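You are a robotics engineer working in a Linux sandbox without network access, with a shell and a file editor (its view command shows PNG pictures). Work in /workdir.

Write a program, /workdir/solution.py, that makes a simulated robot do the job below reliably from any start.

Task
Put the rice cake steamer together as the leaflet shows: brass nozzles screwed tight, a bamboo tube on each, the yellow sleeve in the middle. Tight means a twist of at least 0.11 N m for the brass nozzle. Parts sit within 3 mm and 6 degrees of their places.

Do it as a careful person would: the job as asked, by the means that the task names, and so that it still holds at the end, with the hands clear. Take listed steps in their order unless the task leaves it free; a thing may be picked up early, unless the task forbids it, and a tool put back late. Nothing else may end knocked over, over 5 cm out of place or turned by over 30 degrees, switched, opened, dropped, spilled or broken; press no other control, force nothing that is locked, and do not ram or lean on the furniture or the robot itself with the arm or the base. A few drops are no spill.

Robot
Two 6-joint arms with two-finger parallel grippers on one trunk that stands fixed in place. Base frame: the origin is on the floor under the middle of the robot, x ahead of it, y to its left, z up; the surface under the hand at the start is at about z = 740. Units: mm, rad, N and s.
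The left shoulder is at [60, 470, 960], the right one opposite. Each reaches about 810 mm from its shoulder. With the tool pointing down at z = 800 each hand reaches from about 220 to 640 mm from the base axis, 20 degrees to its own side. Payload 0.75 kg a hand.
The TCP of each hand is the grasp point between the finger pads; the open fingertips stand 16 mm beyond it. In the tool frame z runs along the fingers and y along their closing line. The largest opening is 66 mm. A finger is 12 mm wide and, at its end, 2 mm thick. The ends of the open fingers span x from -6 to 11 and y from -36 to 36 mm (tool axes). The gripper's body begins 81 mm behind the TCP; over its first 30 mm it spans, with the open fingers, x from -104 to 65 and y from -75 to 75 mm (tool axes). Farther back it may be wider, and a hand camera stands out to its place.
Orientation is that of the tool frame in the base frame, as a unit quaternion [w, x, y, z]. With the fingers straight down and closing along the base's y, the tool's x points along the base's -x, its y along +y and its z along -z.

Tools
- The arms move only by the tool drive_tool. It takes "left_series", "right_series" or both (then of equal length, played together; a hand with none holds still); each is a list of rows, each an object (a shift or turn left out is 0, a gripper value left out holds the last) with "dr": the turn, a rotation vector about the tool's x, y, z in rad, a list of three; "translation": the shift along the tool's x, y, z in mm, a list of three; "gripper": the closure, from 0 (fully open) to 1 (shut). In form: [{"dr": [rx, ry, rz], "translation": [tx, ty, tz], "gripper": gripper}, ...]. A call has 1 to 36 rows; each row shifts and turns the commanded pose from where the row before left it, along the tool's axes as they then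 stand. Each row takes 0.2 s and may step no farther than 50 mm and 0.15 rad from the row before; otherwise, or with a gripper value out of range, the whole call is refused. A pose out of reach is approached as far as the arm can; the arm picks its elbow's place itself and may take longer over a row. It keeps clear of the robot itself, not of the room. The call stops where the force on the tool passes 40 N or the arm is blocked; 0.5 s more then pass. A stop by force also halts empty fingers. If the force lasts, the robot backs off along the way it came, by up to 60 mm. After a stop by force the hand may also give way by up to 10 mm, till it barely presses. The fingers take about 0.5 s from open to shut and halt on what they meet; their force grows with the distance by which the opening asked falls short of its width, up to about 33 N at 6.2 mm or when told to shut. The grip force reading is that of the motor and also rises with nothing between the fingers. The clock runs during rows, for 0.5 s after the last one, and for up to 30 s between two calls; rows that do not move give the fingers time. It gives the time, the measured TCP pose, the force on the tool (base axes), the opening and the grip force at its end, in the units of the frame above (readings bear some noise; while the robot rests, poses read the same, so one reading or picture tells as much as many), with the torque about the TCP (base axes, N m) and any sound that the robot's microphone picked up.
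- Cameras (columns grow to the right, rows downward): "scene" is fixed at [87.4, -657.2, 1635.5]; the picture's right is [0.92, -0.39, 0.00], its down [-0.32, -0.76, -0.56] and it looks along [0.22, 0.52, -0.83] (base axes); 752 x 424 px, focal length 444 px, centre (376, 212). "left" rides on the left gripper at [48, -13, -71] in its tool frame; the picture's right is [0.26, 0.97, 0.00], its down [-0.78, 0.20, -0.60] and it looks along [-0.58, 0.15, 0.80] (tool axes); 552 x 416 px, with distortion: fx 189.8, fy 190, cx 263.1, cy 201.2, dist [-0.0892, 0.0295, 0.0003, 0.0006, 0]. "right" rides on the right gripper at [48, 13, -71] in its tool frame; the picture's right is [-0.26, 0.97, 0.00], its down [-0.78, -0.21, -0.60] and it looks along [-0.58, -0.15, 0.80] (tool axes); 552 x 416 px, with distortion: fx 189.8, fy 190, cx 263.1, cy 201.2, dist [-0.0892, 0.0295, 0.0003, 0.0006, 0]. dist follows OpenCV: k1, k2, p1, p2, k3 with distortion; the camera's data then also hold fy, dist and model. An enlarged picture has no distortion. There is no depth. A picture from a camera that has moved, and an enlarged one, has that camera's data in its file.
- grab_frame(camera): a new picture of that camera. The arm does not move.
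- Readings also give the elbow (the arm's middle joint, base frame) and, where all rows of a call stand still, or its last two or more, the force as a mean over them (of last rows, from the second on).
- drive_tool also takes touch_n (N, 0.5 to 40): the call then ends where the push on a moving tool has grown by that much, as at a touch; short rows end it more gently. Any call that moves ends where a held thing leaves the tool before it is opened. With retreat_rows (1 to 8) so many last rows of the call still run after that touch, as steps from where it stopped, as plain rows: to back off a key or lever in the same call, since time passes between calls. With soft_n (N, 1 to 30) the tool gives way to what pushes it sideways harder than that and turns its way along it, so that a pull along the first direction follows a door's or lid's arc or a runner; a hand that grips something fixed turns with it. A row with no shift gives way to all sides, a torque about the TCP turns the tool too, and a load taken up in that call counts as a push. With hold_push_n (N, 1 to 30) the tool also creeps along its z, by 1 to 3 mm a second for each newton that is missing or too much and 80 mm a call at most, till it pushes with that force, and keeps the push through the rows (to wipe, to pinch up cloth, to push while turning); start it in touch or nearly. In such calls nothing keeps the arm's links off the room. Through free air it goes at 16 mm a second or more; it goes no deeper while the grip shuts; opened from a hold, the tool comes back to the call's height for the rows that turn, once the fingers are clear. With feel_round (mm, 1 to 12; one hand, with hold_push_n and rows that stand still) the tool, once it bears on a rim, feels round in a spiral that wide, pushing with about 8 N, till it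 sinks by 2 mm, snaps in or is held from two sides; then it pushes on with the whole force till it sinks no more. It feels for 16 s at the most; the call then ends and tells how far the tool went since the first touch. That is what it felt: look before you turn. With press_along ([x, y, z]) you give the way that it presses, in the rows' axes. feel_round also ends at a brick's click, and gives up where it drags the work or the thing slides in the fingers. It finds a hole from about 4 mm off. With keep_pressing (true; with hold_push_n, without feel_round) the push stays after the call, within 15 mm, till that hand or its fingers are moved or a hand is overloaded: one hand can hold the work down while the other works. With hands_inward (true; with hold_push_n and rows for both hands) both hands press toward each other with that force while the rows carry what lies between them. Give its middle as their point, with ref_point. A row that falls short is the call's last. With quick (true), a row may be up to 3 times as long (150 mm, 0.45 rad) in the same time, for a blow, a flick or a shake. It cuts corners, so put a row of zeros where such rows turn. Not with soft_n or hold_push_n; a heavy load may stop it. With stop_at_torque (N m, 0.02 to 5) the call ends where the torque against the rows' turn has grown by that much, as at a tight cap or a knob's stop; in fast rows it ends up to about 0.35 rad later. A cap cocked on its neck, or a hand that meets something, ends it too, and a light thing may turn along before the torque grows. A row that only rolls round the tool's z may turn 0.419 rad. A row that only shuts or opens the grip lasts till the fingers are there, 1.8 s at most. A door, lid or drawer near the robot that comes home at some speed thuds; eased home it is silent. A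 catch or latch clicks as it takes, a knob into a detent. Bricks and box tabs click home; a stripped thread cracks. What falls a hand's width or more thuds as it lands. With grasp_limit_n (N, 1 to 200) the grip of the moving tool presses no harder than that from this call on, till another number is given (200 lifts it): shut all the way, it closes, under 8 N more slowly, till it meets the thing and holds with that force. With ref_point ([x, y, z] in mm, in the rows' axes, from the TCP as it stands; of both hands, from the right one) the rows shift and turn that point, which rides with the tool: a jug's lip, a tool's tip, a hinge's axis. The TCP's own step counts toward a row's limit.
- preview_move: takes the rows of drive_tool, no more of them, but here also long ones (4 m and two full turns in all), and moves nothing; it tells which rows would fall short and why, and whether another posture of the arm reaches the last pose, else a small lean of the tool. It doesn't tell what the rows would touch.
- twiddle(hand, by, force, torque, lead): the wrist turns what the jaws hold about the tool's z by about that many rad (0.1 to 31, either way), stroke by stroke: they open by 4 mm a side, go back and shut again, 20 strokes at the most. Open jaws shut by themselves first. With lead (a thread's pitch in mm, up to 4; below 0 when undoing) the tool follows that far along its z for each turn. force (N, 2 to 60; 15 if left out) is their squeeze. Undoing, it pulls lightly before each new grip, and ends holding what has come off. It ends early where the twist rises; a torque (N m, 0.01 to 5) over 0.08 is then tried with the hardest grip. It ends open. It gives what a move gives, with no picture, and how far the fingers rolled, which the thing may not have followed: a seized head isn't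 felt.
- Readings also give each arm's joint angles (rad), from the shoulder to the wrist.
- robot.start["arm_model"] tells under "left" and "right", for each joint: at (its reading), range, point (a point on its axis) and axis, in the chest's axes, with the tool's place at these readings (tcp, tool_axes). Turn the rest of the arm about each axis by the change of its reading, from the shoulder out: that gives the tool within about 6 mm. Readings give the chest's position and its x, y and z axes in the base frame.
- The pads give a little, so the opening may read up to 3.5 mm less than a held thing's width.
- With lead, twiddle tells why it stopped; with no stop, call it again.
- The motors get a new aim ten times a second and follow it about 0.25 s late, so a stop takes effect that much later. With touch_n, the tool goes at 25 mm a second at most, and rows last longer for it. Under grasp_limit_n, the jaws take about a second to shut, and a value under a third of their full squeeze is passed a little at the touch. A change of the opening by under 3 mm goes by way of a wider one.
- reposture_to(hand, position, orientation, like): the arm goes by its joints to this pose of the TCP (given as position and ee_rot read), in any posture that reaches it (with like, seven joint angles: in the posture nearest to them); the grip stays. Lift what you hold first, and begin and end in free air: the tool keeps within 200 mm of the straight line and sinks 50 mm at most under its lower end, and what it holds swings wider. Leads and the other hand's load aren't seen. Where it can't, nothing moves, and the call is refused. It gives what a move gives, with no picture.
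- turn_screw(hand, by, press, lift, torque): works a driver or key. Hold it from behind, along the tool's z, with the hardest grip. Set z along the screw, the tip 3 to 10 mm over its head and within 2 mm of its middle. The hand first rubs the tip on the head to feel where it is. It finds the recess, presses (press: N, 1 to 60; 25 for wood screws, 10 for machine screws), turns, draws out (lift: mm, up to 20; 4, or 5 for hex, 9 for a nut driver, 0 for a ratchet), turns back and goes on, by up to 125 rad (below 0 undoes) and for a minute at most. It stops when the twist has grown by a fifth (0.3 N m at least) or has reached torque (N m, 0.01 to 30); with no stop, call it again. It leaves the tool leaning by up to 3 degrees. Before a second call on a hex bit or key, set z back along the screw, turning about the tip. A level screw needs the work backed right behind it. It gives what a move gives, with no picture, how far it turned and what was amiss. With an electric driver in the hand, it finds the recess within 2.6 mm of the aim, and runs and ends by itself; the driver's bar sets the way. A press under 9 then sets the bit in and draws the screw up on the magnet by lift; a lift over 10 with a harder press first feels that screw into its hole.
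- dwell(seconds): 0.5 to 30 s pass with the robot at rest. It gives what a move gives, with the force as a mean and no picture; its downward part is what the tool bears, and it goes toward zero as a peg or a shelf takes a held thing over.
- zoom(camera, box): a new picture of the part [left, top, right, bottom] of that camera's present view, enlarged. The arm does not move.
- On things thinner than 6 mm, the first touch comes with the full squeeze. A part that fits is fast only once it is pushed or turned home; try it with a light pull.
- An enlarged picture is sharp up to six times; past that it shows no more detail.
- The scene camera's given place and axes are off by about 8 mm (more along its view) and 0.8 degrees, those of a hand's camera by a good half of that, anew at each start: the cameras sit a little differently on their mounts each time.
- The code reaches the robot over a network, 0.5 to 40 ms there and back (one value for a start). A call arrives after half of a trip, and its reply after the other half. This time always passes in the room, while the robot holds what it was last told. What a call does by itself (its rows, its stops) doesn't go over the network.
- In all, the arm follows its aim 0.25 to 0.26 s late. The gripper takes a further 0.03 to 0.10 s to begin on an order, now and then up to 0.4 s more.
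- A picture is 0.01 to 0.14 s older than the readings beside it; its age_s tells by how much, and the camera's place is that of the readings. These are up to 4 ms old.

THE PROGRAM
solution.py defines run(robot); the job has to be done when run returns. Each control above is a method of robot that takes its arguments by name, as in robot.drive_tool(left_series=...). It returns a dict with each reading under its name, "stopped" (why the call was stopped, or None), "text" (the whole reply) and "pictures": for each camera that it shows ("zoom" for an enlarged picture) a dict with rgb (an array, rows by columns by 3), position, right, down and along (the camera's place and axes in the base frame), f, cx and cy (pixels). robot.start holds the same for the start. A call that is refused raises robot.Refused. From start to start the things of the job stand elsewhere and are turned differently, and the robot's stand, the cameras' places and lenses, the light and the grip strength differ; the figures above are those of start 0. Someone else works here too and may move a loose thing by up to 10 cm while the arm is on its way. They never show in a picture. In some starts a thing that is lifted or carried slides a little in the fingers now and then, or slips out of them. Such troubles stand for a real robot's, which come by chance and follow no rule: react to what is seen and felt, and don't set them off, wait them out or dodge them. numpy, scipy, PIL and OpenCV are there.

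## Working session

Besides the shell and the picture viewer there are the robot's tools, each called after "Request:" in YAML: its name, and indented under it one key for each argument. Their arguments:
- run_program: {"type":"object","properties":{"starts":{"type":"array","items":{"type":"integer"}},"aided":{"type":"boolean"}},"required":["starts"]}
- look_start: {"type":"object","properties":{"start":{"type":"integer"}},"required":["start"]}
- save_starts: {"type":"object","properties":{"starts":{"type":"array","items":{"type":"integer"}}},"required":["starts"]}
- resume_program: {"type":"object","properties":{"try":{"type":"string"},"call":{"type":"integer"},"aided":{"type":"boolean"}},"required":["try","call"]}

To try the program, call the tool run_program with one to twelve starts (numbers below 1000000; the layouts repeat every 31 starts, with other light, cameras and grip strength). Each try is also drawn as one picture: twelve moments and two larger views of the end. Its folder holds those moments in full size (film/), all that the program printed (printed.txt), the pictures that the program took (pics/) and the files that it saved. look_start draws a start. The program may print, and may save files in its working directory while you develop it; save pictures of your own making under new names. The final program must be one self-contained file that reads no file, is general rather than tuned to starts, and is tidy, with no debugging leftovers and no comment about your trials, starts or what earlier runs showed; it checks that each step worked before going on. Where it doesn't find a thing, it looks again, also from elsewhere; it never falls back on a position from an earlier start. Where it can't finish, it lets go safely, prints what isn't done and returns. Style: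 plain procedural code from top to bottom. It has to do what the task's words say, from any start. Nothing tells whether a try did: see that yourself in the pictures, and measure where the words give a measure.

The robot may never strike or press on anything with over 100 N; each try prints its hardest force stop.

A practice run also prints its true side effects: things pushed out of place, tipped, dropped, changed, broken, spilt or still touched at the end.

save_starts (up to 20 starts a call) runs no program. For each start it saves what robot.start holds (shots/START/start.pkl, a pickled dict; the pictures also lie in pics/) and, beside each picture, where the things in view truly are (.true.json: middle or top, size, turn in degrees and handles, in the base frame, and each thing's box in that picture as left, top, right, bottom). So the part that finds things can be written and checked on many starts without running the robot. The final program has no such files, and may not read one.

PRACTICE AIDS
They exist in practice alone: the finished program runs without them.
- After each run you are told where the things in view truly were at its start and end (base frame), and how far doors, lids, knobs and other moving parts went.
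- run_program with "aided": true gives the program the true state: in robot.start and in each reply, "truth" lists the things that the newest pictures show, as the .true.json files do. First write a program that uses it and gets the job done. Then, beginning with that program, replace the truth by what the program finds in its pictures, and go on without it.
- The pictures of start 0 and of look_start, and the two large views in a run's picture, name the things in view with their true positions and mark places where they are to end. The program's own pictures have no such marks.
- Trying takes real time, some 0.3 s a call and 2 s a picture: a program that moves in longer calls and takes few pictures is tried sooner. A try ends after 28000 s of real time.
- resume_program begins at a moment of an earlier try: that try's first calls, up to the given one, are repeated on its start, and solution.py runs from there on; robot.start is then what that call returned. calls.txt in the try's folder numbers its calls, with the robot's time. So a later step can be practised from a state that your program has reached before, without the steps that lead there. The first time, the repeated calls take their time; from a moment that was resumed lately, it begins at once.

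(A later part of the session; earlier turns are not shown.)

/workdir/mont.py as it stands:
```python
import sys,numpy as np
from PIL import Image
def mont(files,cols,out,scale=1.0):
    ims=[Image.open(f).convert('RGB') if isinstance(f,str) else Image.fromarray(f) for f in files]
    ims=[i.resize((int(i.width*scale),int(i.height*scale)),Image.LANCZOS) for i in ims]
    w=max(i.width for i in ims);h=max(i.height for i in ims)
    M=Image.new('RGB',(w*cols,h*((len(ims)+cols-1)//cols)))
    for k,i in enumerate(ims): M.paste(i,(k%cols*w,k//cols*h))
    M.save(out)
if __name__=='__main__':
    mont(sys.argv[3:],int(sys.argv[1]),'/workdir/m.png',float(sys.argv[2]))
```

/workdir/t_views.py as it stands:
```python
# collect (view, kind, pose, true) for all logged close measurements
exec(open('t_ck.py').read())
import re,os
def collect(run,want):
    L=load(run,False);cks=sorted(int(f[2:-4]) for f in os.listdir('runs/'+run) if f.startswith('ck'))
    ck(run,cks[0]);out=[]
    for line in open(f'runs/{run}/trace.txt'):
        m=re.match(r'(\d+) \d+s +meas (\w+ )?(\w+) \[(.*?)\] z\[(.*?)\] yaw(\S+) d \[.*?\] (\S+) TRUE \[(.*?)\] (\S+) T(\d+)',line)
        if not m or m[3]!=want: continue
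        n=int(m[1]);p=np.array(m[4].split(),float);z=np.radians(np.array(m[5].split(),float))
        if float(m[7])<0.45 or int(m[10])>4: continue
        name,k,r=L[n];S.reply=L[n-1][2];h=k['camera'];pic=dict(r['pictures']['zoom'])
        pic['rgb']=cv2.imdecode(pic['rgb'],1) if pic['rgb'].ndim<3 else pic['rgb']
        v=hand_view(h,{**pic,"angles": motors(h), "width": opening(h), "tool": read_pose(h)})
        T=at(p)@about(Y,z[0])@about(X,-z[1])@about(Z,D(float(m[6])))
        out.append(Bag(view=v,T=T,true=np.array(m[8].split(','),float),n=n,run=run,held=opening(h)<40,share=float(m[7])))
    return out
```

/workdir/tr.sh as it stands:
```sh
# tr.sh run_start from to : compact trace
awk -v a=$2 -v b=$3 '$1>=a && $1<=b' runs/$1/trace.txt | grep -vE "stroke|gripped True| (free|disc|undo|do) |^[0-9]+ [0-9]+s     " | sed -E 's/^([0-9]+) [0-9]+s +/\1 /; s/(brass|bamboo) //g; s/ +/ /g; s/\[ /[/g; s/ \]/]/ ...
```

Request:
run_program:
  starts: [1,3,7,8,10,11,12,13,14,15]
  aided: true

```text
start 1: the program ran to its end; ended at 1299 s after 984 calls; force stops 0; side effects: none; picture: runs/026_start1/film.png
truly, at the start (base frame, mm): steamer boiler middle [476.0, 26.0, 772.0], turned -8.0 degrees; steamer lid middle [504.0, 327.0, 764.0], turned -93.0 degrees; bamboo tube middle [591.0, -113.0, 795.0], turned -98.0 degrees; red rattan sleeve middle [439.0, -155.0, 777.0], turned -91.0 degrees; bamboo tube middle [388.0, -288.0, 805.0], turned 9.0 degrees; yellow rattan sleeve middle [527.0, -408.0, 767.0], turned 136.0 degrees; bamboo tube middle [501.0, -90.0, 754.0], turned -156.0 degrees; green rattan sleeve middle [329.0, -208.0, 767.0], turned 57.0 degrees; brass nozzle middle [309.0, 190.0, 757.0], turned -71.0 degrees; brass nozzle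 middle [331.0, 467.0, 763.0], turned -163.0 degrees; brass nozzle middle [313.0, 265.0, 757.0], turned -58.0 degrees; nozzle board middle [464.0, 329.0, 756.0], turned -93.0 degrees; tube board middle [460.0, -255.0, 756.0], turned -90.0 degrees; steamer leaflet middle [771.0, 2.0, 873.0], turned -102.0 degrees
truly, at the end (base frame, mm): steamer boiler middle [376.0, 20.0, 772.0], turned 78.0 degrees; steamer lid middle [376.0, 20.0, 811.0], turned -102.0 degrees; bamboo tube middle [391.0, 88.0, 875.0], turned -67.0 degrees; red rattan sleeve middle [390.0, 88.0, 848.0], turned -22.0 degrees; bamboo tube middle [376.0, 20.0, 875.0], turned 76.0 degrees; yellow rattan sleeve middle [375.0, 20.0, 848.0], turned -147.0 degrees; bamboo tube middle [360.0, -48.0, 875.0], turned -61.0 degrees; green rattan sleeve middle [360.0, -49.0, 848.0], turned 86.0 degrees; brass nozzle middle [361.0, -48.0, 826.0], turned -82.0 degrees; brass nozzle middle [391.0, 89.0, 826.0], turned 13.0 degrees; brass nozzle middle [376.0, 20.0, 826.0], turned -79.0 degrees; nozzle board middle [464.0, 329.0, 756.0], turned -93.0 degrees; tube board middle [460.0, -256.0, 756.0], turned -90.0 degrees
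While screwing a nozzle tight: the left arm fell short.
While putting the tubes on: the right hand has no clear way.
The steamer is put together.
time 1299 cpu 108 MB 259

start 3: the program ran to its end; ended at 1144 s after 873 calls; force stops 0; side effects: none; picture: runs/026_start3/film.png
truly, at the start (base frame, mm): steamer boiler middle [439.0, 24.0, 772.0], turned -94.0 degrees; steamer lid middle [505.0, 319.0, 764.0], turned -91.0 degrees; bamboo tube middle [538.0, -207.0, 795.0], turned -56.0 degrees; red rattan sleeve middle [281.0, -303.0, 767.0], turned 20.0 degrees; bamboo tube middle [588.0, 50.0, 795.0], turned 98.0 degrees; yellow rattan sleeve middle [396.0, -335.0, 777.0], turned -116.0 degrees; bamboo tube middle [311.0, -167.0, 805.0], turned -64.0 degrees; green rattan sleeve middle [470.0, -411.0, 767.0], turned -134.0 degrees; brass nozzle middle [359.0, 354.0, 767.0], turned 6.0 degrees; brass nozzle middle [329.0, 24.0, 757.0], turned 56.0 degrees; brass nozzle middle [315.0, -97.0, 757.0], turned -10.0 degrees; nozzle board middle [465.0, 320.0, 756.0], turned -91.0 degrees; tube board middle [410.0, -255.0, 756.0], turned -90.0 degrees; steamer leaflet middle [750.0, 19.0, 873.0], turned -82.0 degrees
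truly, at the end (base frame, mm): steamer boiler middle [386.0, 27.0, 772.0], turned -79.0 degrees; steamer lid middle [386.0, 27.0, 811.0], turned -79.0 degrees; bamboo tube middle [375.0, 96.0, 875.0], turned 1.0 degrees; red rattan sleeve middle [376.0, 97.0, 848.0], turned -99.0 degrees; bamboo tube middle [400.0, -42.0, 875.0], turned 128.0 degrees; yellow rattan sleeve middle [387.0, 28.0, 848.0], turned -46.0 degrees; bamboo tube middle [387.0, 27.0, 875.0], turned -26.0 degrees; green rattan sleeve middle [400.0, -42.0, 848.0], turned -114.0 degrees; brass nozzle middle [386.0, 27.0, 826.0], turned -28.0 degrees; brass nozzle middle [399.0, -41.0, 826.0], turned 56.0 degrees; brass nozzle middle [374.0, 96.0, 826.0], turned 38.0 degrees; tube board middle [410.0, -255.0, 756.0], turned -90.0 degrees; nozzle board middle [465.0, 320.0, 756.0], turned -91.0 degrees
While putting the nozzles on: the left arm was stopped.
The steamer is put together.
time 1144 cpu 89 MB 263

start 7: the program ran to its end; ended at 2129 s after 1454 calls; force stops 0; side effects: none; picture: runs/026_start7/film.png
truly, at the start (base frame, mm): steamer boiler middle [594.0, 137.0, 772.0], turned -91.0 degrees; steamer lid middle [517.0, 443.0, 764.0], turned -84.0 degrees; bamboo tube middle [313.0, -108.0, 795.0], turned -149.0 degrees; red rattan sleeve middle [418.0, -12.0, 767.0], turned -121.0 degrees; bamboo tube middle [377.0, -123.0, 805.0], turned -10.0 degrees; yellow rattan sleeve middle [352.0, 161.0, 767.0], turned 69.0 degrees; bamboo tube middle [510.0, -323.0, 795.0], turned -148.0 degrees; green rattan sleeve middle [422.0, -202.0, 777.0], turned -116.0 degrees; brass nozzle middle [342.0, 541.0, 767.0], turned 129.0 degrees; brass nozzle middle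 [329.0, 247.0, 757.0], turned -171.0 degrees; brass nozzle middle [393.0, 456.0, 767.0], turned 131.0 degrees; tube board middle [444.0, -141.0, 756.0], turned -89.0 degrees
truly, at the end (base frame, mm): steamer boiler middle [445.0, 166.0, 772.0], turned -91.0 degrees; steamer lid middle [445.0, 167.0, 811.0], turned -92.0 degrees; bamboo tube middle [313.0, -108.0, 795.0], turned -149.0 degrees; red rattan sleeve middle [418.0, -12.0, 767.0], turned -121.0 degrees; bamboo tube middle [377.0, -123.0, 805.0], turned -10.0 degrees; yellow rattan sleeve middle [352.0, 161.0, 767.0], turned 69.0 degrees; bamboo tube middle [510.0, -323.0, 795.0], turned -148.0 degrees; green rattan sleeve middle [422.0, -202.0, 777.0], turned -116.0 degrees; brass nozzle middle [343.0, 542.0, 767.0], turned 129.0 degrees; brass nozzle middle [443.0, 97.0, 826.0], turned -173.0 degrees; brass nozzle middle [445.0, 167.0, 826.0], turned 86.0 degrees; nozzle board middle [477.0, 439.0, 756.0], turned -84.0 degrees; red tea towel middle [502.0, -646.0, 762.0]
While putting the nozzles on: the brass nozzle isn't seen where it should be.
While putting the nozzles on: the brass nozzle isn't seen where it should be.
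While putting the nozzles on: the brass nozzle isn't seen where it should be.
While putting the nozzles on: the brass nozzle isn't seen where it should be.
While putting the nozzles on: the brass nozzle isn't seen where it should be.
While putting the nozzles on: the brass nozzle isn't seen where it should be.
While putting the nozzles on: the brass nozzle isn't seen where it should be.
While putting the nozzles on: the brass nozzle isn't seen where it should be.
While putting the nozzles on: the brass nozzle isn't seen where it should be.
While putting the nozzles on: the brass nozzle isn't seen where it should be.
While putting the nozzles on: the brass nozzle isn't seen where it should be.
While putting the nozzles on: the brass nozzle isn't seen where it should be.
While putting the nozzles on: the brass nozzle isn't seen where it should be.
While putting the nozzles on: the fingers didn't close on the brass nozzle.
CAP a red sleeve isn't on, a green sleeve isn't on, a yellow sleeve isn't on, a bamboo tube isn't on, a bamboo tube isn't on, a bamboo tube isn't on, a brass nozzle isn't on
time 2129 cpu 261 MB 278

start 8: the program ran to its end; ended at 1667 s after 1157 calls; force stops 0; side effects: none; picture: runs/026_start8/film.png
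truly, at the start (base frame, mm): steamer boiler middle [504.0, -15.0, 772.0], turned -85.0 degrees; steamer lid middle [494.0, 313.0, 764.0], turned -81.0 degrees; bamboo tube middle [396.0, 28.0, 795.0], turned 25.0 degrees; red rattan sleeve middle [552.0, -231.0, 767.0], turned 141.0 degrees; bamboo tube middle [304.0, -342.0, 805.0], turned 53.0 degrees; yellow rattan sleeve middle [384.0, -383.0, 777.0], turned 135.0 degrees; bamboo tube middle [339.0, -505.0, 754.0], turned -180.0 degrees; green rattan sleeve middle [347.0, -143.0, 767.0], turned 45.0 degrees; brass nozzle middle [348.0, 259.0, 767.0], turned 105.0 degrees; brass nozzle middle [374.0, 166.0, 767.0], turned 42.0 degrees; brass nozzle middle [312.0, 318.0, 763.0], turned 179.0 degrees; tube board middle [397.0, -324.0, 756.0], turned -89.0 degrees; nozzle board middle [455.0, 307.0, 756.0], turned -81.0 degrees
truly, at the end (base frame, mm): steamer boiler middle [373.0, -17.0, 772.0], turned -90.0 degrees; steamer lid middle [381.0, -17.0, 811.0], turned -90.0 degrees; bamboo tube middle [380.0, 54.0, 875.0], turned 47.0 degrees; red rattan sleeve middle [381.0, 55.0, 848.0], turned 162.0 degrees; bamboo tube middle [381.0, -86.0, 875.0], turned 111.0 degrees; yellow rattan sleeve middle [381.0, -18.0, 848.0], turned -165.0 degrees; bamboo tube middle [381.0, -17.0, 875.0], turned 61.0 degrees; green rattan sleeve middle [380.0, -86.0, 848.0], turned 103.0 degrees; brass nozzle middle [381.0, -17.0, 826.0], turned 36.0 degrees; brass nozzle middle [381.0, -87.0, 826.0], turned 132.0 degrees; brass nozzle middle [381.0, 53.0, 826.0], turned -167.0 degrees; tube board middle [398.0, -324.0, 756.0], turned -89.0 degrees; nozzle board middle [455.0, 307.0, 756.0], turned -81.0 degrees
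While looking over the table: the lid isn't found.
While putting the lid on: no hand gets at the lid.
While screwing a nozzle tight: the right arm fell short.
The steamer is put together.
time 1667 cpu 209 MB 275

start 10: the program ran to its end; ended at 953 s after 744 calls; force stops 0; side effects: none; picture: runs/026_start10/film.png
truly, at the start (base frame, mm): steamer boiler middle [441.0, -40.0, 772.0], turned -86.0 degrees; steamer lid middle [432.0, 296.0, 764.0], turned -100.0 degrees; bamboo tube middle [302.0, -432.0, 795.0], turned 177.0 degrees; red rattan sleeve middle [262.0, -241.0, 777.0], turned 122.0 degrees; bamboo tube middle [451.0, -442.0, 795.0], turned 84.0 degrees; yellow rattan sleeve middle [423.0, -353.0, 777.0], turned -47.0 degrees; bamboo tube middle [356.0, -232.0, 805.0], turned 163.0 degrees; green rattan sleeve middle [282.0, -122.0, 767.0], turned 134.0 degrees; brass nozzle middle [328.0, 20.0, 757.0], turned 53.0 degrees; brass nozzle middle [303.0, 99.0, 757.0], turned 41.0 degrees; brass nozzle middle [314.0, 330.0, 767.0], turned 132.0 degrees; tube board middle [360.0, -305.0, 756.0], turned -90.0 degrees; steamer leaflet middle [689.0, 23.0, 873.0], turned -79.0 degrees; nozzle board middle [393.0, 303.0, 756.0], turned -100.0 degrees
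truly, at the end (base frame, mm): steamer boiler middle [441.0, -41.0, 772.0], turned -87.0 degrees; steamer lid middle [441.0, -41.0, 811.0], turned -87.0 degrees; bamboo tube middle [444.0, -111.0, 875.0], turned -106.0 degrees; red rattan sleeve middle [436.0, 28.0, 848.0], turned -39.0 degrees; bamboo tube middle [440.0, -41.0, 875.0], turned 177.0 degrees; yellow rattan sleeve middle [439.0, -41.0, 848.0], turned 2.0 degrees; bamboo tube middle [437.0, 29.0, 875.0], turned -132.0 degrees; green rattan sleeve middle [444.0, -112.0, 848.0], turned 104.0 degrees; brass nozzle middle [444.0, -110.0, 826.0], turned 32.0 degrees; brass nozzle middle [441.0, -41.0, 826.0], turned -47.0 degrees; brass nozzle middle [437.0, 29.0, 826.0], turned 112.0 degrees; tube board middle [360.0, -305.0, 756.0], turned -90.0 degrees; nozzle board middle [393.0, 303.0, 756.0], turned -100.0 degrees
The steamer is put together.
time 953 cpu 69 MB 246

start 11: the program ran to its end; ended at 1242 s after 932 calls; force stops 0; side effects: none; picture: runs/026_start11/film.png
truly, at the start (base frame, mm): steamer boiler middle [506.0, -101.0, 772.0], turned 24.0 degrees; steamer lid middle [530.0, 192.0, 764.0], turned -104.0 degrees; bamboo tube middle [396.0, -312.0, 805.0], turned 54.0 degrees; red rattan sleeve middle [318.0, -354.0, 767.0], turned 142.0 degrees; bamboo tube middle [316.0, -185.0, 795.0], turned 53.0 degrees; yellow rattan sleeve middle [588.0, -345.0, 767.0], turned -167.0 degrees; bamboo tube middle [398.0, -262.0, 805.0], turned -6.0 degrees; green rattan sleeve middle [427.0, -373.0, 777.0], turned -78.0 degrees; brass nozzle middle [452.0, 366.0, 763.0], turned 14.0 degrees; brass nozzle middle [415.0, 267.0, 767.0], turned -99.0 degrees;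 brass nozzle middle [358.0, 149.0, 767.0], turned -90.0 degrees; tube board middle [455.0, -346.0, 756.0], turned -91.0 degrees; nozzle board middle [491.0, 202.0, 756.0], turned -104.0 degrees
truly, at the end (base frame, mm): steamer boiler middle [369.0, -40.0, 772.0], turned 81.0 degrees; steamer lid middle [369.0, -39.0, 811.0], turned -99.0 degrees; bamboo tube middle [358.0, -109.0, 875.0], turned 57.0 degrees; red rattan sleeve middle [380.0, 29.0, 848.0], turned -7.0 degrees; bamboo tube middle [380.0, 30.0, 875.0], turned 85.0 degrees; yellow rattan sleeve middle [368.0, -39.0, 848.0], turned -170.0 degrees; bamboo tube middle [369.0, -39.0, 875.0], turned 26.0 degrees; green rattan sleeve middle [358.0, -110.0, 848.0], turned -58.0 degrees; brass nozzle middle [369.0, -39.0, 826.0], turned -29.0 degrees; brass nozzle middle [380.0, 30.0, 826.0], turned -118.0 degrees; brass nozzle middle [358.0, -109.0, 826.0], turned 6.0 degrees; tube board middle [455.0, -346.0, 756.0], turned -91.0 degrees
While drawing the boiler within reach: the right arm was stopped.
While putting the nozzles on: the brass nozzle isn't seen where it should be.
The steamer is put together.
time 1242 cpu 109 MB 258

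start 12: the program ran to its end; ended at 1208 s after 945 calls; force stops 0; side effects: none; picture: runs/026_start12/film.png
truly, at the start (base frame, mm): steamer boiler middle [499.0, -30.0, 772.0], turned -93.0 degrees; steamer lid middle [459.0, 266.0, 764.0], turned -91.0 degrees; bamboo tube middle [309.0, 37.0, 795.0], turned -150.0 degrees; red rattan sleeve middle [437.0, -447.0, 767.0], turned -27.0 degrees; bamboo tube middle [296.0, -139.0, 795.0], turned -79.0 degrees; yellow rattan sleeve middle [469.0, -263.0, 777.0], turned 3.0 degrees; bamboo tube middle [556.0, -295.0, 795.0], turned -68.0 degrees; green rattan sleeve middle [286.0, -438.0, 767.0], turned -161.0 degrees; brass nozzle middle [270.0, 409.0, 757.0], turned 25.0 degrees; brass nozzle middle [362.0, 435.0, 757.0], turned 176.0 degrees; brass nozzle middle [362.0, -97.0, 757.0], turned 144.0 degrees; tube board middle [410.0, -305.0, 756.0], turned -90.0 degrees; nozzle board middle [419.0, 267.0, 756.0], turned -91.0 degrees; steamer leaflet middle [733.0, -84.0, 873.0], turned -90.0 degrees
truly, at the end (base frame, mm): steamer boiler middle [395.0, -30.0, 772.0], turned -90.0 degrees; steamer lid middle [395.0, -31.0, 811.0], turned -91.0 degrees; bamboo tube middle [397.0, 39.0, 875.0], turned -156.0 degrees; red rattan sleeve middle [398.0, 38.0, 848.0], turned 39.0 degrees; bamboo tube middle [395.0, -100.0, 875.0], turned -109.0 degrees; yellow rattan sleeve middle [397.0, -31.0, 848.0], turned 42.0 degrees; bamboo tube middle [396.0, -30.0, 875.0], turned -48.0 degrees; green rattan sleeve middle [396.0, -101.0, 848.0], turned -62.0 degrees; brass nozzle middle [396.0, 39.0, 826.0], turned 60.0 degrees; brass nozzle middle [395.0, -31.0, 826.0], turned 76.0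 degrees; brass nozzle middle [394.0, -101.0, 826.0], turned 143.0 degrees; tube board middle [410.0, -305.0, 756.0], turned -90.0 degrees; nozzle board middle [419.0, 267.0, 756.0], turned -91.0 degrees
While putting the lid on: the left arm was stopped.
The steamer is put together.
time 1208 cpu 107 MB 274

start 13: the program ran to its end; ended at 1081 s after 820 calls; force stops 0; side effects: none; picture: runs/026_start13/film.png
truly, at the start (base frame, mm): steamer boiler middle [513.0, -132.0, 772.0], turned -11.0 degrees; steamer lid middle [536.0, 211.0, 764.0], turned -101.0 degrees; bamboo tube middle [332.0, -100.0, 795.0], turned -26.0 degrees; red rattan sleeve middle [586.0, -362.0, 767.0], turned -153.0 degrees; bamboo tube middle [449.0, -273.0, 805.0], turned -54.0 degrees; yellow rattan sleeve middle [353.0, -431.0, 777.0], turned -165.0 degrees; bamboo tube middle [589.0, -294.0, 795.0], turned -83.0 degrees; green rattan sleeve middle [532.0, -453.0, 777.0], turned -142.0 degrees; brass nozzle middle [392.0, 257.0, 767.0], turned 27.0 degrees; brass nozzle middle [415.0, 6.0, 757.0], turned -45.0 degrees; brass nozzle middle [326.0, 125.0, 757.0], turned 34.0 degrees; nozzle board middle [497.0, 219.0, 756.0], turned -101.0 degrees; tube board middle [456.0, -354.0, 756.0], turned -89.0 degrees
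truly, at the end (base frame, mm): steamer boiler middle [395.0, -32.0, 772.0], turned -101.0 degrees; steamer lid middle [395.0, -32.0, 811.0], turned -101.0 degrees; bamboo tube middle [381.0, -101.0, 875.0], turned -37.0 degrees; red rattan sleeve middle [408.0, 38.0, 848.0], turned -149.0 degrees; bamboo tube middle [395.0, -31.0, 875.0], turned -6.0 degrees; yellow rattan sleeve middle [395.0, -32.0, 848.0], turned -94.0 degrees; bamboo tube middle [407.0, 37.0, 875.0], turned -25.0 degrees; green rattan sleeve middle [381.0, -101.0, 848.0], turned -99.0 degrees; brass nozzle middle [408.0, 37.0, 826.0], turned 8.0 degrees; brass nozzle middle [382.0, -101.0, 826.0], turned -38.0 degrees; brass nozzle middle [395.0, -32.0, 826.0], turned 17.0 degrees; tube board middle [456.0, -354.0, 756.0], turned -89.0 degrees
The steamer is put together.
time 1081 cpu 87 MB 244

start 14: the program ran to its end; ended at 1027 s after 806 calls; force stops 0; side effects: none; picture: runs/026_start14/film.png
truly, at the start (base frame, mm): steamer boiler middle [540.0, 125.0, 772.0], turned -90.0 degrees; steamer lid middle [532.0, 459.0, 764.0], turned -88.0 degrees; bamboo tube middle [353.0, -292.0, 795.0], turned 55.0 degrees; red rattan sleeve middle [313.0, -59.0, 767.0], turned 116.0 degrees; bamboo tube middle [631.0, 102.0, 795.0], turned 156.0 degrees; yellow rattan sleeve middle [501.0, -325.0, 767.0], turned -74.0 degrees; bamboo tube middle [356.0, -138.0, 805.0], turned 23.0 degrees; green rattan sleeve middle [502.0, -89.0, 777.0], turned 48.0 degrees; brass nozzle middle [391.0, 223.0, 757.0], turned 5.0 degrees; brass nozzle middle [322.0, 562.0, 757.0], turned 2.0 degrees; brass nozzle middle [442.0, 114.0, 757.0], turned -125.0 degrees; tube board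 middle [455.0, -159.0, 756.0], turned -87.0 degrees; nozzle board middle [492.0, 457.0, 756.0], turned -88.0 degrees; steamer leaflet middle [802.0, 88.0, 873.0], turned -80.0 degrees
truly, at the end (base frame, mm): steamer boiler middle [404.0, 79.0, 772.0], turned -132.0 degrees; steamer lid middle [404.0, 79.0, 811.0], turned -132.0 degrees; bamboo tube middle [404.0, 78.0, 875.0], turned 161.0 degrees; red rattan sleeve middle [450.0, 132.0, 848.0], turned 98.0 degrees; bamboo tube middle [357.0, 27.0, 875.0], turned 141.0 degrees; yellow rattan sleeve middle [404.0, 79.0, 848.0], turned -102.0 degrees; bamboo tube middle [450.0, 131.0, 875.0], turned 62.0 degrees; green rattan sleeve middle [357.0, 26.0, 848.0], turned 69.0 degrees; brass nozzle middle [357.0, 27.0, 826.0], turned -15.0 degrees; brass nozzle middle [451.0, 131.0, 826.0], turned -58.0 degrees; brass nozzle middle [404.0, 79.0, 826.0], turned -138.0 degrees; nozzle board middle [492.0, 457.0, 756.0], turned -88.0 degrees; red tea towel middle [502.0, -646.0, 762.0]
The steamer is put together.
time 1027 cpu 107 MB 245

start 15: the program ran to its end; ended at 1020 s after 790 calls; force stops 0; side effects: none; picture: runs/026_start15/film.png
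truly, at the start (base frame, mm): steamer boiler middle [505.0, -13.0, 772.0], turned -4.0 degrees; steamer lid middle [517.0, 223.0, 764.0], turned -105.0 degrees; bamboo tube middle [620.0, -245.0, 795.0], turned -153.0 degrees; red rattan sleeve middle [352.0, -436.0, 777.0], turned 102.0 degrees; bamboo tube middle [533.0, -421.0, 805.0], turned 75.0 degrees; yellow rattan sleeve middle [595.0, -397.0, 767.0], turned 57.0 degrees; bamboo tube middle [447.0, -345.0, 805.0], turned -125.0 degrees; green rattan sleeve middle [392.0, -204.0, 767.0], turned 176.0 degrees; brass nozzle middle [396.0, 339.0, 767.0], turned 165.0 degrees; brass nozzle middle [325.0, 227.0, 762.0], turned -83.0 degrees; brass nozzle middle [412.0, -123.0, 757.0], turned -151.0 degrees; nozzle board middle [478.0, 233.0, 756.0], turned -105.0 degrees; tube board middle [460.0, -355.0, 756.0], turned -90.0 degrees
truly, at the end (base frame, mm): steamer boiler middle [374.0, -26.0, 772.0], turned -88.0 degrees; steamer lid middle [374.0, -26.0, 811.0], turned -89.0 degrees; bamboo tube middle [372.0, 44.0, 875.0], turned -112.0 degrees; red rattan sleeve middle [371.0, 45.0, 848.0], turned 172.0 degrees; bamboo tube middle [373.0, -25.0, 875.0], turned 117.0 degrees; yellow rattan sleeve middle [372.0, -25.0, 848.0], turned 76.0 degrees; bamboo tube middle [375.0, -96.0, 875.0], turned -112.0 degrees; green rattan sleeve middle [375.0, -97.0, 848.0], turned 176.0 degrees; brass nozzle middle [374.0, -26.0, 826.0], turned 124.0 degrees; brass nozzle middle [372.0, 44.0, 826.0], turned -79.0 degrees; brass nozzle middle [375.0, -96.0, 826.0], turned -142.0 degrees; tube board middle [460.0, -355.0, 756.0], turned -90.0 degrees
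The steamer is put together.
time 1020 cpu 83 MB 245
```

```bash
cd /workdir; grep -n "PRINT\|EVENT" runs/026_start8/trace.txt; sh tr.sh 026_start8 0 420
```

```text
14:63 82s PRINT While looking over the table: the lid isn't found.
43:177 312s PRINT While putting the lid on: no hand gets at the lid.
119:537 847s PRINT While screwing a nozzle tight: the right arm fell short.
245:1157 1667s PRINT The steamer is put together.
246:1157 1667s PRINT time 1667 cpu 209 MB 275
0 STEP looking over the table 
63 SURVEY 0 [[-2.5,-0.0,-1.2,7.7,-0.5,1.5],[-0.3,-0.3,0.1,-0.9,-0.9,2.5]]
63 PRINT While looking over the table: the lid isn't found.
64 STEP looking over the table 
126 SURVEY 1 [[-2.5,-0.0,-1.2,7.7,-0.5,1.5],[-0.3,-0.3,0.1,-0.9,-0.9,2.5]]
126 STEP lid on 
126 grasp right tube lean 55 cost 5.0 [342.6 -453.8 754.2] z[-0.3 -57.3] yaw0 to [405. -285. 750.] yaw140
131 meas tube [340.6 -563.6 754.7] z[0.6 57.3] yaw73 d [-1.3 0.2 0.6] 0.76 TRUE [339,-505,754] -180 T90
141 meas tube [402.7 -283.4 763.6] z[0.9 0.3] yaw140 d [-0.5 0. -0.7] 0.68 TRUE [400,-280,817] 1 T2
148 lowered 1.6 in 6 at entry 0.6 end 1.0 [-3.2,-1.3,11.7]
152 meas tube [403.2 -283.7 750.3] yaw-0 d [-1.5 0.4 0.3] 0.62 TRUE [400,-281,805] 0 T0
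152 STEP lid on 
152 grasp right yellow sleeve lean 15 cost 3.3 [388.5 -387.4 750.] yaw90 to [480. -330. 750.] yaw100
158 meas yellow sleeve [387.6 -387.1 751.1] yaw-0 d [-0.9 0.4 1.1] 0.77 TRUE [384,-383,777] 135 T0
166 meas yellow sleeve [481.3 -328.2 766.5] z[-0.1 -1.4] yaw100 d [-0.1 0. 0.5] 0.68 TRUE [477,-324,792] 146 T0
173 lowered 1.8 in 6 at entry 1.3 end 1.3 [-4.8,-3.2,11.6]
177 meas yellow sleeve [481. -329.8 751.6] yaw0 d [-0.3 0.6 1.6] 0.74 TRUE [477,-325,777] 145 T0
177 STEP lid on 
177 PRINT While lid on: no hand gets at the lid.
180 STEP looking over the table 
246 SURVEY 2 [[-2.5,-0.0,-1.2,7.7,-0.5,1.5],[-0.3,-0.3,0.1,-0.9,-0.9,2.5]]
246 STEP making room round the boiler 
246 grasp right green sleeve lean 40 cost 2.2 [354.1 -146.6 740.] yaw80 to [390. -405. 750.] yaw60
251 meas green sleeve [353. -146.6 740.7] yaw0 d [-1.1 0.1 0.7] 0.72 TRUE [347,-143,767] 45 T0
263 meas green sleeve [388. -403. 764.7] z[2.3 1.7] yaw60 d [-0.3 0.2 0.5] 0.79 TRUE [385,-400,792] 25 T1
269 lowered 0.2 in 5 at entry 1.3 end 1.3 [-2.6,1.6,6.7]
273 meas green sleeve [390. -405.8 751.1] yaw0 d [-1.1 -1.4 1.1] 0.67 TRUE [387,-402,777] 24 T0
273 STEP making room round the boiler 
273 grasp right tube lean 35 cost 3.7 [404.2 18. 740.] yaw0 to [330. -255. 750.] yaw-50
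279 meas tube [404.1 24. 742.3] yaw0 d [-0.1 6. 2.3] 0.70 TRUE [396,28,795] 25 T0
289 meas tube [329.9 -253.9 764.] z[0.6 -1.6] yaw-49 d [-0.3 1.2 -0.4] 0.62 TRUE [325,-251,819] -26 T1
296 lowered 0.4 in 6 at entry 2.5 end 2.5 [-1.6,1.1,11.7]
300 meas tube [329.5 -256.6 751.8] yaw0 d [-2.2 0.2 1.8] 0.69 TRUE [325,-253,805] -24 T0
300 STEP drawing the boiler within reach 
300 grasp right boiler lean 24 cost 1.2 [509.7 -19.7 740.] yaw95 to 
305 meas boiler [512.2 -16.8 740.6] yaw95 d [2.5 2.9 0.6] 0.80 TRUE [504,-15,772] -85 T0
322 meas boiler [382.3 -21.3 740.1] yaw90 d [-0.8 -3.2 0.1] 0.62 TRUE [375,-18,772] -89 T0
322 STEP lid on 
322 grasp left lid lean 0 cost 0.3 [503.3 306.6 750.] yaw99 to [382.3 -21.3 797.1] yaw90
327 meas lid [503.7 306.3 752.7] z[-0.4 -0.4] yaw99 d [0.4 -0.4 2.7] 0.77 TRUE [494,313,764] -81 T0
335 meas boiler [381.5 -27. 739.7] yaw90 d [-0.8 -5.6 -0.4] 0.58 TRUE [375,-18,772] -89 T0
339 meas lid [383.3 -27.1 819.6] z[0.2 -0.3] yaw90 d [0.6 -0.5 -0.6] 0.76 TRUE [379,-19,833] -90 T1
352 lowered 0.9 in 13 at entry 0.2 end 0.6 [-7.0,10.2,11.5]
354 STEP checking the steamer lid 1.7
359 meas lid [386.3 -22.1 801.8] z[-4.3 -0.7] yaw90 d [4.6 5.4 4.2] 0.57 TRUE [378,-19,816] -89 T4
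359 seated False 9.2 4.4 [387.5 -20.1 739.4] yaw90 TRUE [375,-18,772] -89 T0
363 meas lid [385.9 -21.9 803.2] z[-4.3 0.2] yaw90 d [-0.4 0.2 1.4] 0.61 TRUE [378,-19,816] -89 T4
363 seated False 4.1 4.3 [389.6 -18.3 745.8] yaw90 TRUE [375,-18,772] -89 T0
367 meas lid [385.9 -22.1 802.2] z[-5.1 0.2] yaw90 d [-0. -0.2 -1.] 0.64 TRUE [378,-19,816] -89 T4
367 seated False 5.0 5.1 [389.6 -18.3 745.8] yaw90 TRUE [375,-18,772] -89 T0
367 STEP lid on 
367 grasp left lid lean 0 cost 0.8 [385.9 -22.1 802.2] z[-5.1 0.2] yaw90 to [389.6 -18.3 802.8] yaw90
372 meas lid [383. -25.5 801.7] z[-5.4 -0.3] yaw90 d [-3. -3.4 -0.5] 0.83 TRUE [378,-19,816] -89 T4
381 meas boiler [383.5 -25.7 745.8] yaw90 d [-6.1 -7.4 -0.1] 0.79 TRUE [375,-18,772] -89 T0
385 meas lid [383.9 -25.5 825.5] z[0.1 -0.4] yaw90 d [0.6 -0.8 0.8] 0.77 TRUE [380,-19,840] -89 T1
401 lowered -6.0 in 16 at entry 1.3 end 1.3 [-2.6,9.6,12.4]
403 STEP checking the steamer lid 6.2
407 meas lid [386.7 -25.9 798.2] z[-0.1 0.] yaw90 d [2. -0.5 1.5] 0.71 TRUE [382,-19,811] -89 T0
407 seated True 2.1 0.1 [386.8 -25.1 739.2] yaw90 TRUE [374,-18,772] -89 T0
407 STEP nozzles on lid 0.0
407 grasp left nozzle lean 30 cost 1.9 [379.8 158.2 750.] yaw-170 to [387.7 -95.9 814.7] yaw-80
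413 meas nozzle [380.1 158.2 751.7] yaw-0 d [0.3 0. 1.7] 0.89 TRUE [374,166,767] 42 T0
```

```bash
cd /workdir && ls runs/026_start8/ | head -80 | tr '\n' ' '; sed -n 1,30p runs/026_start8/trace.txt; python mont.py 3 1 runs/026_start8/d0335_boiler.jpg runs/026_start8/d0339_lid.jpg runs/026_start8/d0359_handles.jpg runs/026_start8/d0381_boiler.jpg runs/026_start8/d0385_lid.jpg runs/026_start8/d0407_handles.jpg
```

```text
calls.txt ck0.pkl ck1003.pkl ck1033.pkl ck1071.pkl ck1105.pkl ck1146.pkl ck1156.pkl ck126.pkl ck152.pkl ck177.pkl ck180.pkl ck246.pkl ck273.pkl ck300.pkl ck322.pkl ck354.pkl ck367.pkl ck403.pkl ck407.pkl ck432.pkl ck540.pkl ck602.pkl ck610.pkl ck64.pkl ck647.pkl ck675.pkl ck794.pkl ck824.pkl ck935.pkl ck971.pkl d0131_tube.jpg d0141_tube.jpg d0152_tube.jpg d0158_sleeve.jpg d0166_sleeve.jpg d0177_sleeve.jpg d0251_sleeve.jpg d0263_sleeve.jpg d0273_sleeve.jpg d0279_tube.jpg d0289_tube.jpg d0300_tube.jpg d0305_boiler.jpg d0322_boiler.jpg d0327_lid.jpg d0335_boiler.jpg d0339_lid.jpg d0359_handles.jpg d0359_lid.jpg d0363_handles.jpg d0363_lid.jpg d0367_handles.jpg d0367_lid.jpg d0372_lid.jpg d0381_boiler.jpg d0385_lid.jpg d0407_handles.jpg d0407_lid.jpg d0413_nozzle.jpg d0421_lid.jpg d0421_nozzle.jpg d0432_placednozzle.jpg d0440_nozzle.jpg d0460_nozzle.jpg d0478_nozzle.jpg d0499_nozzle.jpg d0518_nozzle.jpg d0606_handles.jpg d0606_lid.jpg d0606_placednozzle.jpg d0610_handles.jpg d0610_lid.jpg d0617_nozzle.jpg d0632_nozzle.jpg d0647_nozzle.jpg d0655_nozzle.jpg d0664_lid.jpg d0664_nozzle.jpg d0675_placednozzle.jpg 0 0s STEP looking over the table cpu 1 
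63 82s SURVEY 0 [[-2.5, -0.0, -1.2, 7.7, -0.5, 1.5], [-0.3, -0.3, 0.1, -0.9, -0.9, 2.5]]
63 82s     boiler None [509.6 -19.9 740. ] z[0. 0.] yaw95.6
63 82s     lid None False
63 82s     red sleeve None [ 558.4 -236.   740. ] z[0. 0.] yaw0.0
63 82s     green sleeve None [ 353.5 -146.9  740. ] z[0. 0.] yaw-0.0
63 82s     yellow sleeve None [ 388.3 -387.5  750. ] z[0. 0.] yaw-0.0
63 82s     bamboo tube None [ 307.5 -344.2  750. ] z[0. 0.] yaw0.0
63 82s     bamboo tube None [ 341.8 -563.7  753.4] z[ 0.7 57.3] yaw-87.2
63 82s     bamboo tube None [401.6  20.5 740. ] z[0. 0.] yaw-0.0
63 82s     brass nozzle None [379.9 158.8 750. ] z[0. 0.] yaw-0.0
63 82s     brass nozzle None [354.  252.4 750. ] z[0. 0.] yaw0.0
63 82s     brass nozzle None [324.1 311.4 749.7] z[-20.9  -2.6] yaw180.0
63 82s PRINT While looking over the table: the lid isn't found.
64 112s STEP looking over the table cpu 48 
126 193s SURVEY 1 [[-2.5, -0.0, -1.2, 7.7, -0.5, 1.5], [-0.3, -0.3, 0.1, -0.9, -0.9, 2.5]]
126 193s     boiler None [509.9 -20.3 740. ] z[0. 0.] yaw95.2
126 193s     lid None [ 464.2 -584.7  888.3] z[45.9 -6.2] yaw108.2
126 193s     red sleeve None [ 558.5 -236.3  740. ] z[0. 0.] yaw0.0
126 193s     green sleeve None [ 353.4 -146.1  740. ] z[0. 0.] yaw0.0
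126 193s     yellow sleeve None [ 388.5 -387.4  750. ] z[0. 0.] yaw-0.0
126 193s     bamboo tube None [ 307.7 -346.3  750. ] z[0. 0.] yaw-0.0
126 193s     bamboo tube None [ 341.9 -563.8  754.1] z[ 0.3 57.3] yaw67.4
126 193s     bamboo tube None [404.5  18.3 740. ] z[0. 0.] yaw0.0
126 193s     brass nozzle None [382.8 159.5 750. ] z[0. 0.] yaw-0.0
126 193s     brass nozzle None [354.8 251.4 750. ] z[0. 0.] yaw0.0
126 193s     brass nozzle None [327.2 311.4 747.5] z[-20.9  -2.3] yaw180.0
126 193s STEP putting the lid on cpu 87 
126 193s  grasp right bamboo tube lean 55 cost 5.0 [ 342.6 -453.8  754.2] z[ -0.3 -57.3] yaw0.0 to [ 405. -285.  750.] z[0. 0.] yaw140.0
131 232s   meas bamboo tube [ 340.6 -563.6  754.7] z[ 0.6 57.3] yaw73.3 d [-1.3  0.2  0.6] 0.76 TRUE [339, -505, 754] -180 T90
```

View /workdir/m.png

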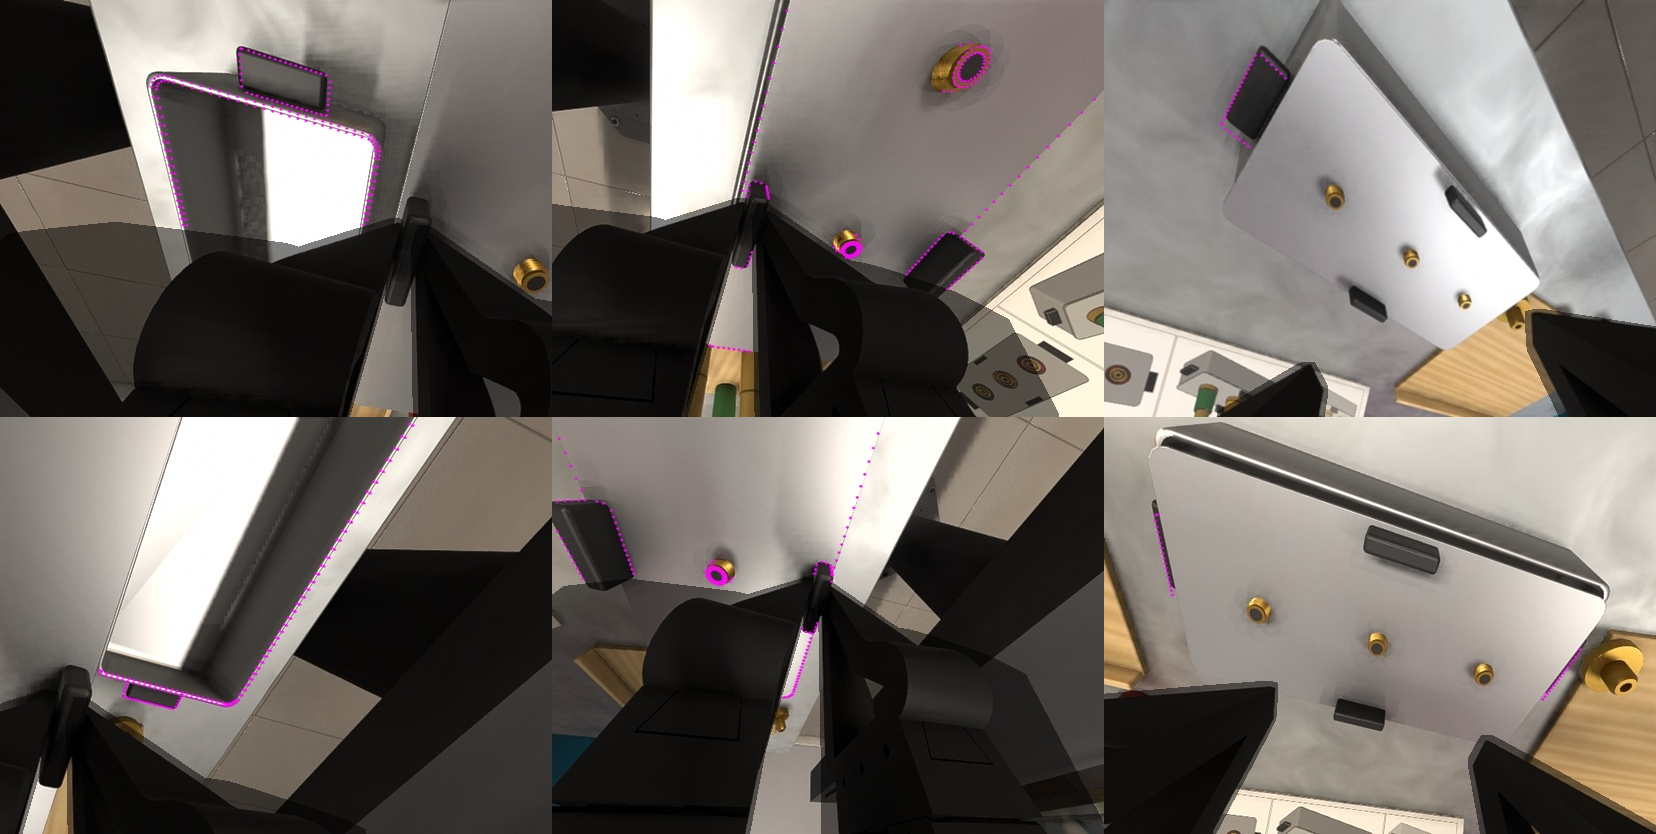

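```bash
cd /workdir && grep -h SURVEY runs/025_start8/trace.txt; for s in 1 3 7 8 10 11 12 13 14 15; do echo $s; grep -h "SURVEY 0" runs/026_start$s/trace.txt runs/025_start$s/trace.txt 2>/dev/null | head -2; done; cat t_resurvey.py; cat off.py; cat t_ck.py
```

```text
63 82s SURVEY 0 [[-2.5, -0.1, -1.1, 7.7, -0.5, 1.4], [-0.4, -0.3, 0.0, -0.9, -0.8, 2.4]]
126 193s SURVEY 1 [[-2.5, -0.1, -1.1, 7.7, -0.5, 1.4], [-0.4, -0.3, 0.0, -0.9, -0.8, 2.4]]
964 1285s SURVEY 2 [[-2.5, -0.1, -1.1, 7.7, -0.5, 1.4], [-0.4, -0.3, 0.0, -0.9, -0.8, 2.4]]
1
63 81s SURVEY 0 [[-0.2, -0.3, 0.2, 0.1, -0.3, -1.2], [-1.0, -0.1, -0.3, 2.7, 0.1, 0.8]]
63 82s SURVEY 0 [[-0.2, -0.3, 0.2, 0.1, -0.3, -1.1], [-0.9, -0.2, -0.1, 2.7, 0.0, 0.8]]
3
63 81s SURVEY 0 [[-1.1, -0.2, -0.2, 2.4, 1.3, -1.8], [0.8, -0.1, -0.1, -2.1, -0.4, -0.1]]
7
63 80s SURVEY 0 [[-0.4, -0.2, -0.0, -0.2, 2.1, 1.6], [0.7, 0.2, -0.4, -1.5, 0.7, 0.7]]
8
63 82s SURVEY 0 [[-2.5, -0.0, -1.2, 7.7, -0.5, 1.5], [-0.3, -0.3, 0.1, -0.9, -0.9, 2.5]]
63 82s SURVEY 0 [[-2.5, -0.1, -1.1, 7.7, -0.5, 1.4], [-0.4, -0.3, 0.0, -0.9, -0.8, 2.4]]
10
63 79s SURVEY 0 [[-0.2, -0.2, 0.2, -0.7, 0.1, -0.3], [-0.2, -0.2, -0.2, 1.7, -1.1, -1.4]]
63 80s SURVEY 0 [[-0.2, -0.3, 0.3, -0.7, 0.0, -0.3], [-0.2, -0.2, -0.3, 1.7, -1.1, -1.4]]
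11
63 80s SURVEY 0 [[-0.1, -0.0, -0.3, 1.8, -1.8, -1.8], [-0.0, -0.0, -0.2, -1.9, 1.3, -4.7]]
63 80s SURVEY 0 [[-0.1, -0.0, -0.2, 1.8, -1.9, -1.7], [0.0, -0.0, -0.2, -1.9, 1.3, -4.7]]
12
63 82s SURVEY 0 [[0.1, -0.3, 0.3, -0.2, 1.9, -1.2], [0.2, -0.3, 0.1, -0.9, 1.9, 4.4]]
13
63 82s SURVEY 0 [[0.3, -0.3, 0.2, -0.7, 1.0, -2.0], [-0.7, -0.5, 0.5, 2.1, 1.6, 0.1]]
63 82s SURVEY 0 [[0.3, -0.3, 0.2, -0.7, 1.1, -1.9], [-0.7, -0.6, 0.5, 2.1, 1.6, 0.1]]
14
63 81s SURVEY 0 [[-0.6, -0.3, 0.1, 0.5, 2.4, 0.4], [0.1, -0.1, -0.2, 0.6, 1.1, -0.2]]
63 81s SURVEY 0 [[-0.6, -0.2, 0.0, 0.4, 2.4, 0.4], [0.0, -0.1, -0.3, 0.5, 1.1, -0.2]]
15
63 81s SURVEY 0 [[-0.2, -0.0, -0.2, 1.5, -1.8, 0.5], [-0.8, 0.1, -0.6, 1.4, -0.1, -4.2]]
63 82s SURVEY 0 [[-0.2, -0.1, -0.1, 1.5, -1.8, 0.5], [-0.7, 0.2, -0.8, 1.4, 0.0, -4.2]]
exec(open('t_views.py').read())
def surveys(run):
    L=load(run,False);cks=sorted(int(f[2:-4]) for f in os.listdir('runs/'+run) if f.startswith('ck'));out=[]
    for line in open(f'runs/{run}/trace.txt'):
        m=re.match(r'(\d+) \d+s SURVEY (\d+)',line)
        if m and int(m[2]) and any(c<int(m[1]) for c in cks): out.append((int(m[1]),int(m[2]),max(c for c in cks if c<int(m[1]))))
    return L,out
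def pictures_at(L,n):
    P={h:[] for h in SIDE};i=n
    while L[i][0]!='zoom' and i>0 and sum(map(len,P.values()))<20 and i>n-66:
        name,k,r=L[i]
        if name=='grab_frame':
            S.reply=L[i-1][2];h=k['camera'];pic=dict(r['pictures'][h]);pic['rgb']=cv2.imdecode(pic['rgb'],1)
            P[h].append({**pic,"angles": motors(h), "width": opening(h), "tool": read_pose(h)})
        i-=1
    return P
def truth_at(L,n):
    th={}
    for i in range(n-62,n+1):
        if L[i][0]=='grab_frame':
            for u in L[i][2].get('truth',[]): th[(u['name'],tuple(np.round(np.array(u['centre'])/6)))]=u
    return list(th.values())
def miss(t,tr):
    c=[u for u in tr if u['name'].endswith(t.kind) and (t.colour or '') in u['name']]
    return min([length(middle(t)[:2]-u['centre'][:2]) for u in c]+[999]) if t.pose is not None else -1
import glob,json,pickle,sys,time
for _f in sorted(glob.glob('/workdir/src/*.py')): exec(compile(open(_f).read(),_f,'exec'))
from rl import load
from mont import mont
np.set_printoptions(suppress=True,precision=2,linewidth=200)
D=np.radians
SV=[0,1,2,4,5,6,7,8,9,11,14,15]
def draw(view,items,k=1.0,others=(),gam=1):
    a=cv2.resize((255*(view.rgb/255)**gam).astype(np.uint8),None,fx=k,fy=k,interpolation=cv2.INTER_CUBIC)
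    a[cv2.resize(view.usable.astype(np.uint8),a.shape[1::-1])==0]//=2
    for form,T in items:
        p,t=visible_edges(view,form,T,others)
        for u in project(view,p)[0]: cv2.circle(a,tuple(int(v*16) for v in (u+.5)*k-.5),14,(255,0,255),-1,cv2.LINE_AA,4)
    return a
def truth(s):
    th={}
    for c in ['scene','left','right']:
        for t in json.load(open(f'/workdir/shots/{s}/pics/000_{c}.true.json'))['things']: th[(t['name'],tuple(t['centre']))]=t
    out=list(th.values());nb={4:(507,288,-84),6:(420,385,-93),7:(477,439,-84)}.get(s)
    if nb: out.append(dict(name='nozzle board',centre=[*nb[:2],756],yaw=nb[2],tilt=0,size=[270,250,32],foot_top_z=[740,772]))
    return out
def shots_of(d,n=10):
    L=load(d);S.arm={h:Bag(offsets=np.zeros(6)) for h in SIDE};S.reply=L[0][2];raw={h:[] for h in SIDE}
    for nm,k,r in L:
        if 'left_opening' in r: S.reply=r
        h=k.get('camera')
        if nm=='grab_frame' and h in SIDE and len(raw[h])<n: raw[h].append({**r['pictures'][h],"angles": motors(h), "width": opening(h), "tool": read_pose(h)})
    return raw
def surveyed(d,n=10):
    raw=shots_of(d,n)
    for h in SIDE: find_mount(h,raw[h])
    views=[hand_view(h,c) for h in SIDE for c in raw[h]]
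    return views,calibrate(views)
def cal(s):
    S.arm,views,spots=pickle.load(open(f'sv{s}.pkl','rb'))
    for v in views:
        w=make_view({'rgb':v.rgb,'f':1,'cx':0,'cy':0},None,None);v.gx,v.gy,v.faint=w.gx,w.gy,w.faint
    return views,spots
def save(s,views,spots):
    pickle.dump((S.arm,[Bag(**{k:x for k,x in vars(v).items() if k not in('gx','gy')}) for v in views],spots),open(f'sv{s}.pkl','wb'))
def pp(T): return f"{np.round(T[:3,3],1)} z{np.round(np.degrees(T[:2,2]),1)} yaw{np.degrees(np.arctan2(T[1,0],T[0,0])):.1f}"
exec(open('off.py').read())
def setstate(d):
    al=[]
    for v in d.pop('all'): t=Thing(v['kind'],v['colour']);vars(t).update(v);al.append(t)
    vars(S).update(d);S.things,S.boards=al[:-2],al[-2:];S.boiler,S.lid=al[:2];S.held=None;S.surveyed=True
    for a in S.arm.values(): vars(a).setdefault('shunned',[]);vars(a).setdefault('idle_twists',[])
    vars(S).setdefault('troubles',0);vars(S).setdefault('hand','left')
def ck(run,n): setstate(pickle.load(open(f'runs/{run}/ck{n}.pkl','rb')))
def plot(name='m.png',extra=()):
    im=np.full((700,1300,3),255,np.uint8)
    def px(p): return np.c_[650-p[:,1],850-p[:,0]].astype(np.int32)
    for t in S.boards+but(None,S.things):
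        col={'red':(0,0,255),'green':(0,160,0),'yellow':(0,200,255),'brass':(0,100,150),'bamboo':(100,180,200)}.get(t.colour,(0,0,0))
        for pc in solids(t.form): cv2.polylines(im,[cv2.convexHull(px(apply(t.pose,pc)))],True,col,1+(t.kind in HEIGHT))
    for c in S.clutter: cv2.polylines(im,[cv2.convexHull(px(c))],True,(200,0,200),1)
    for h in SIDE: cv2.circle(im,tuple(int(v) for v in px(shoulder(h)[None])[0]),572,(200,200,200),1)
    for c in extra:
        for u in px(c): cv2.circle(im,tuple(int(v) for v in u),1,(255,0,0),-1)
    cv2.imwrite(name,im)
```

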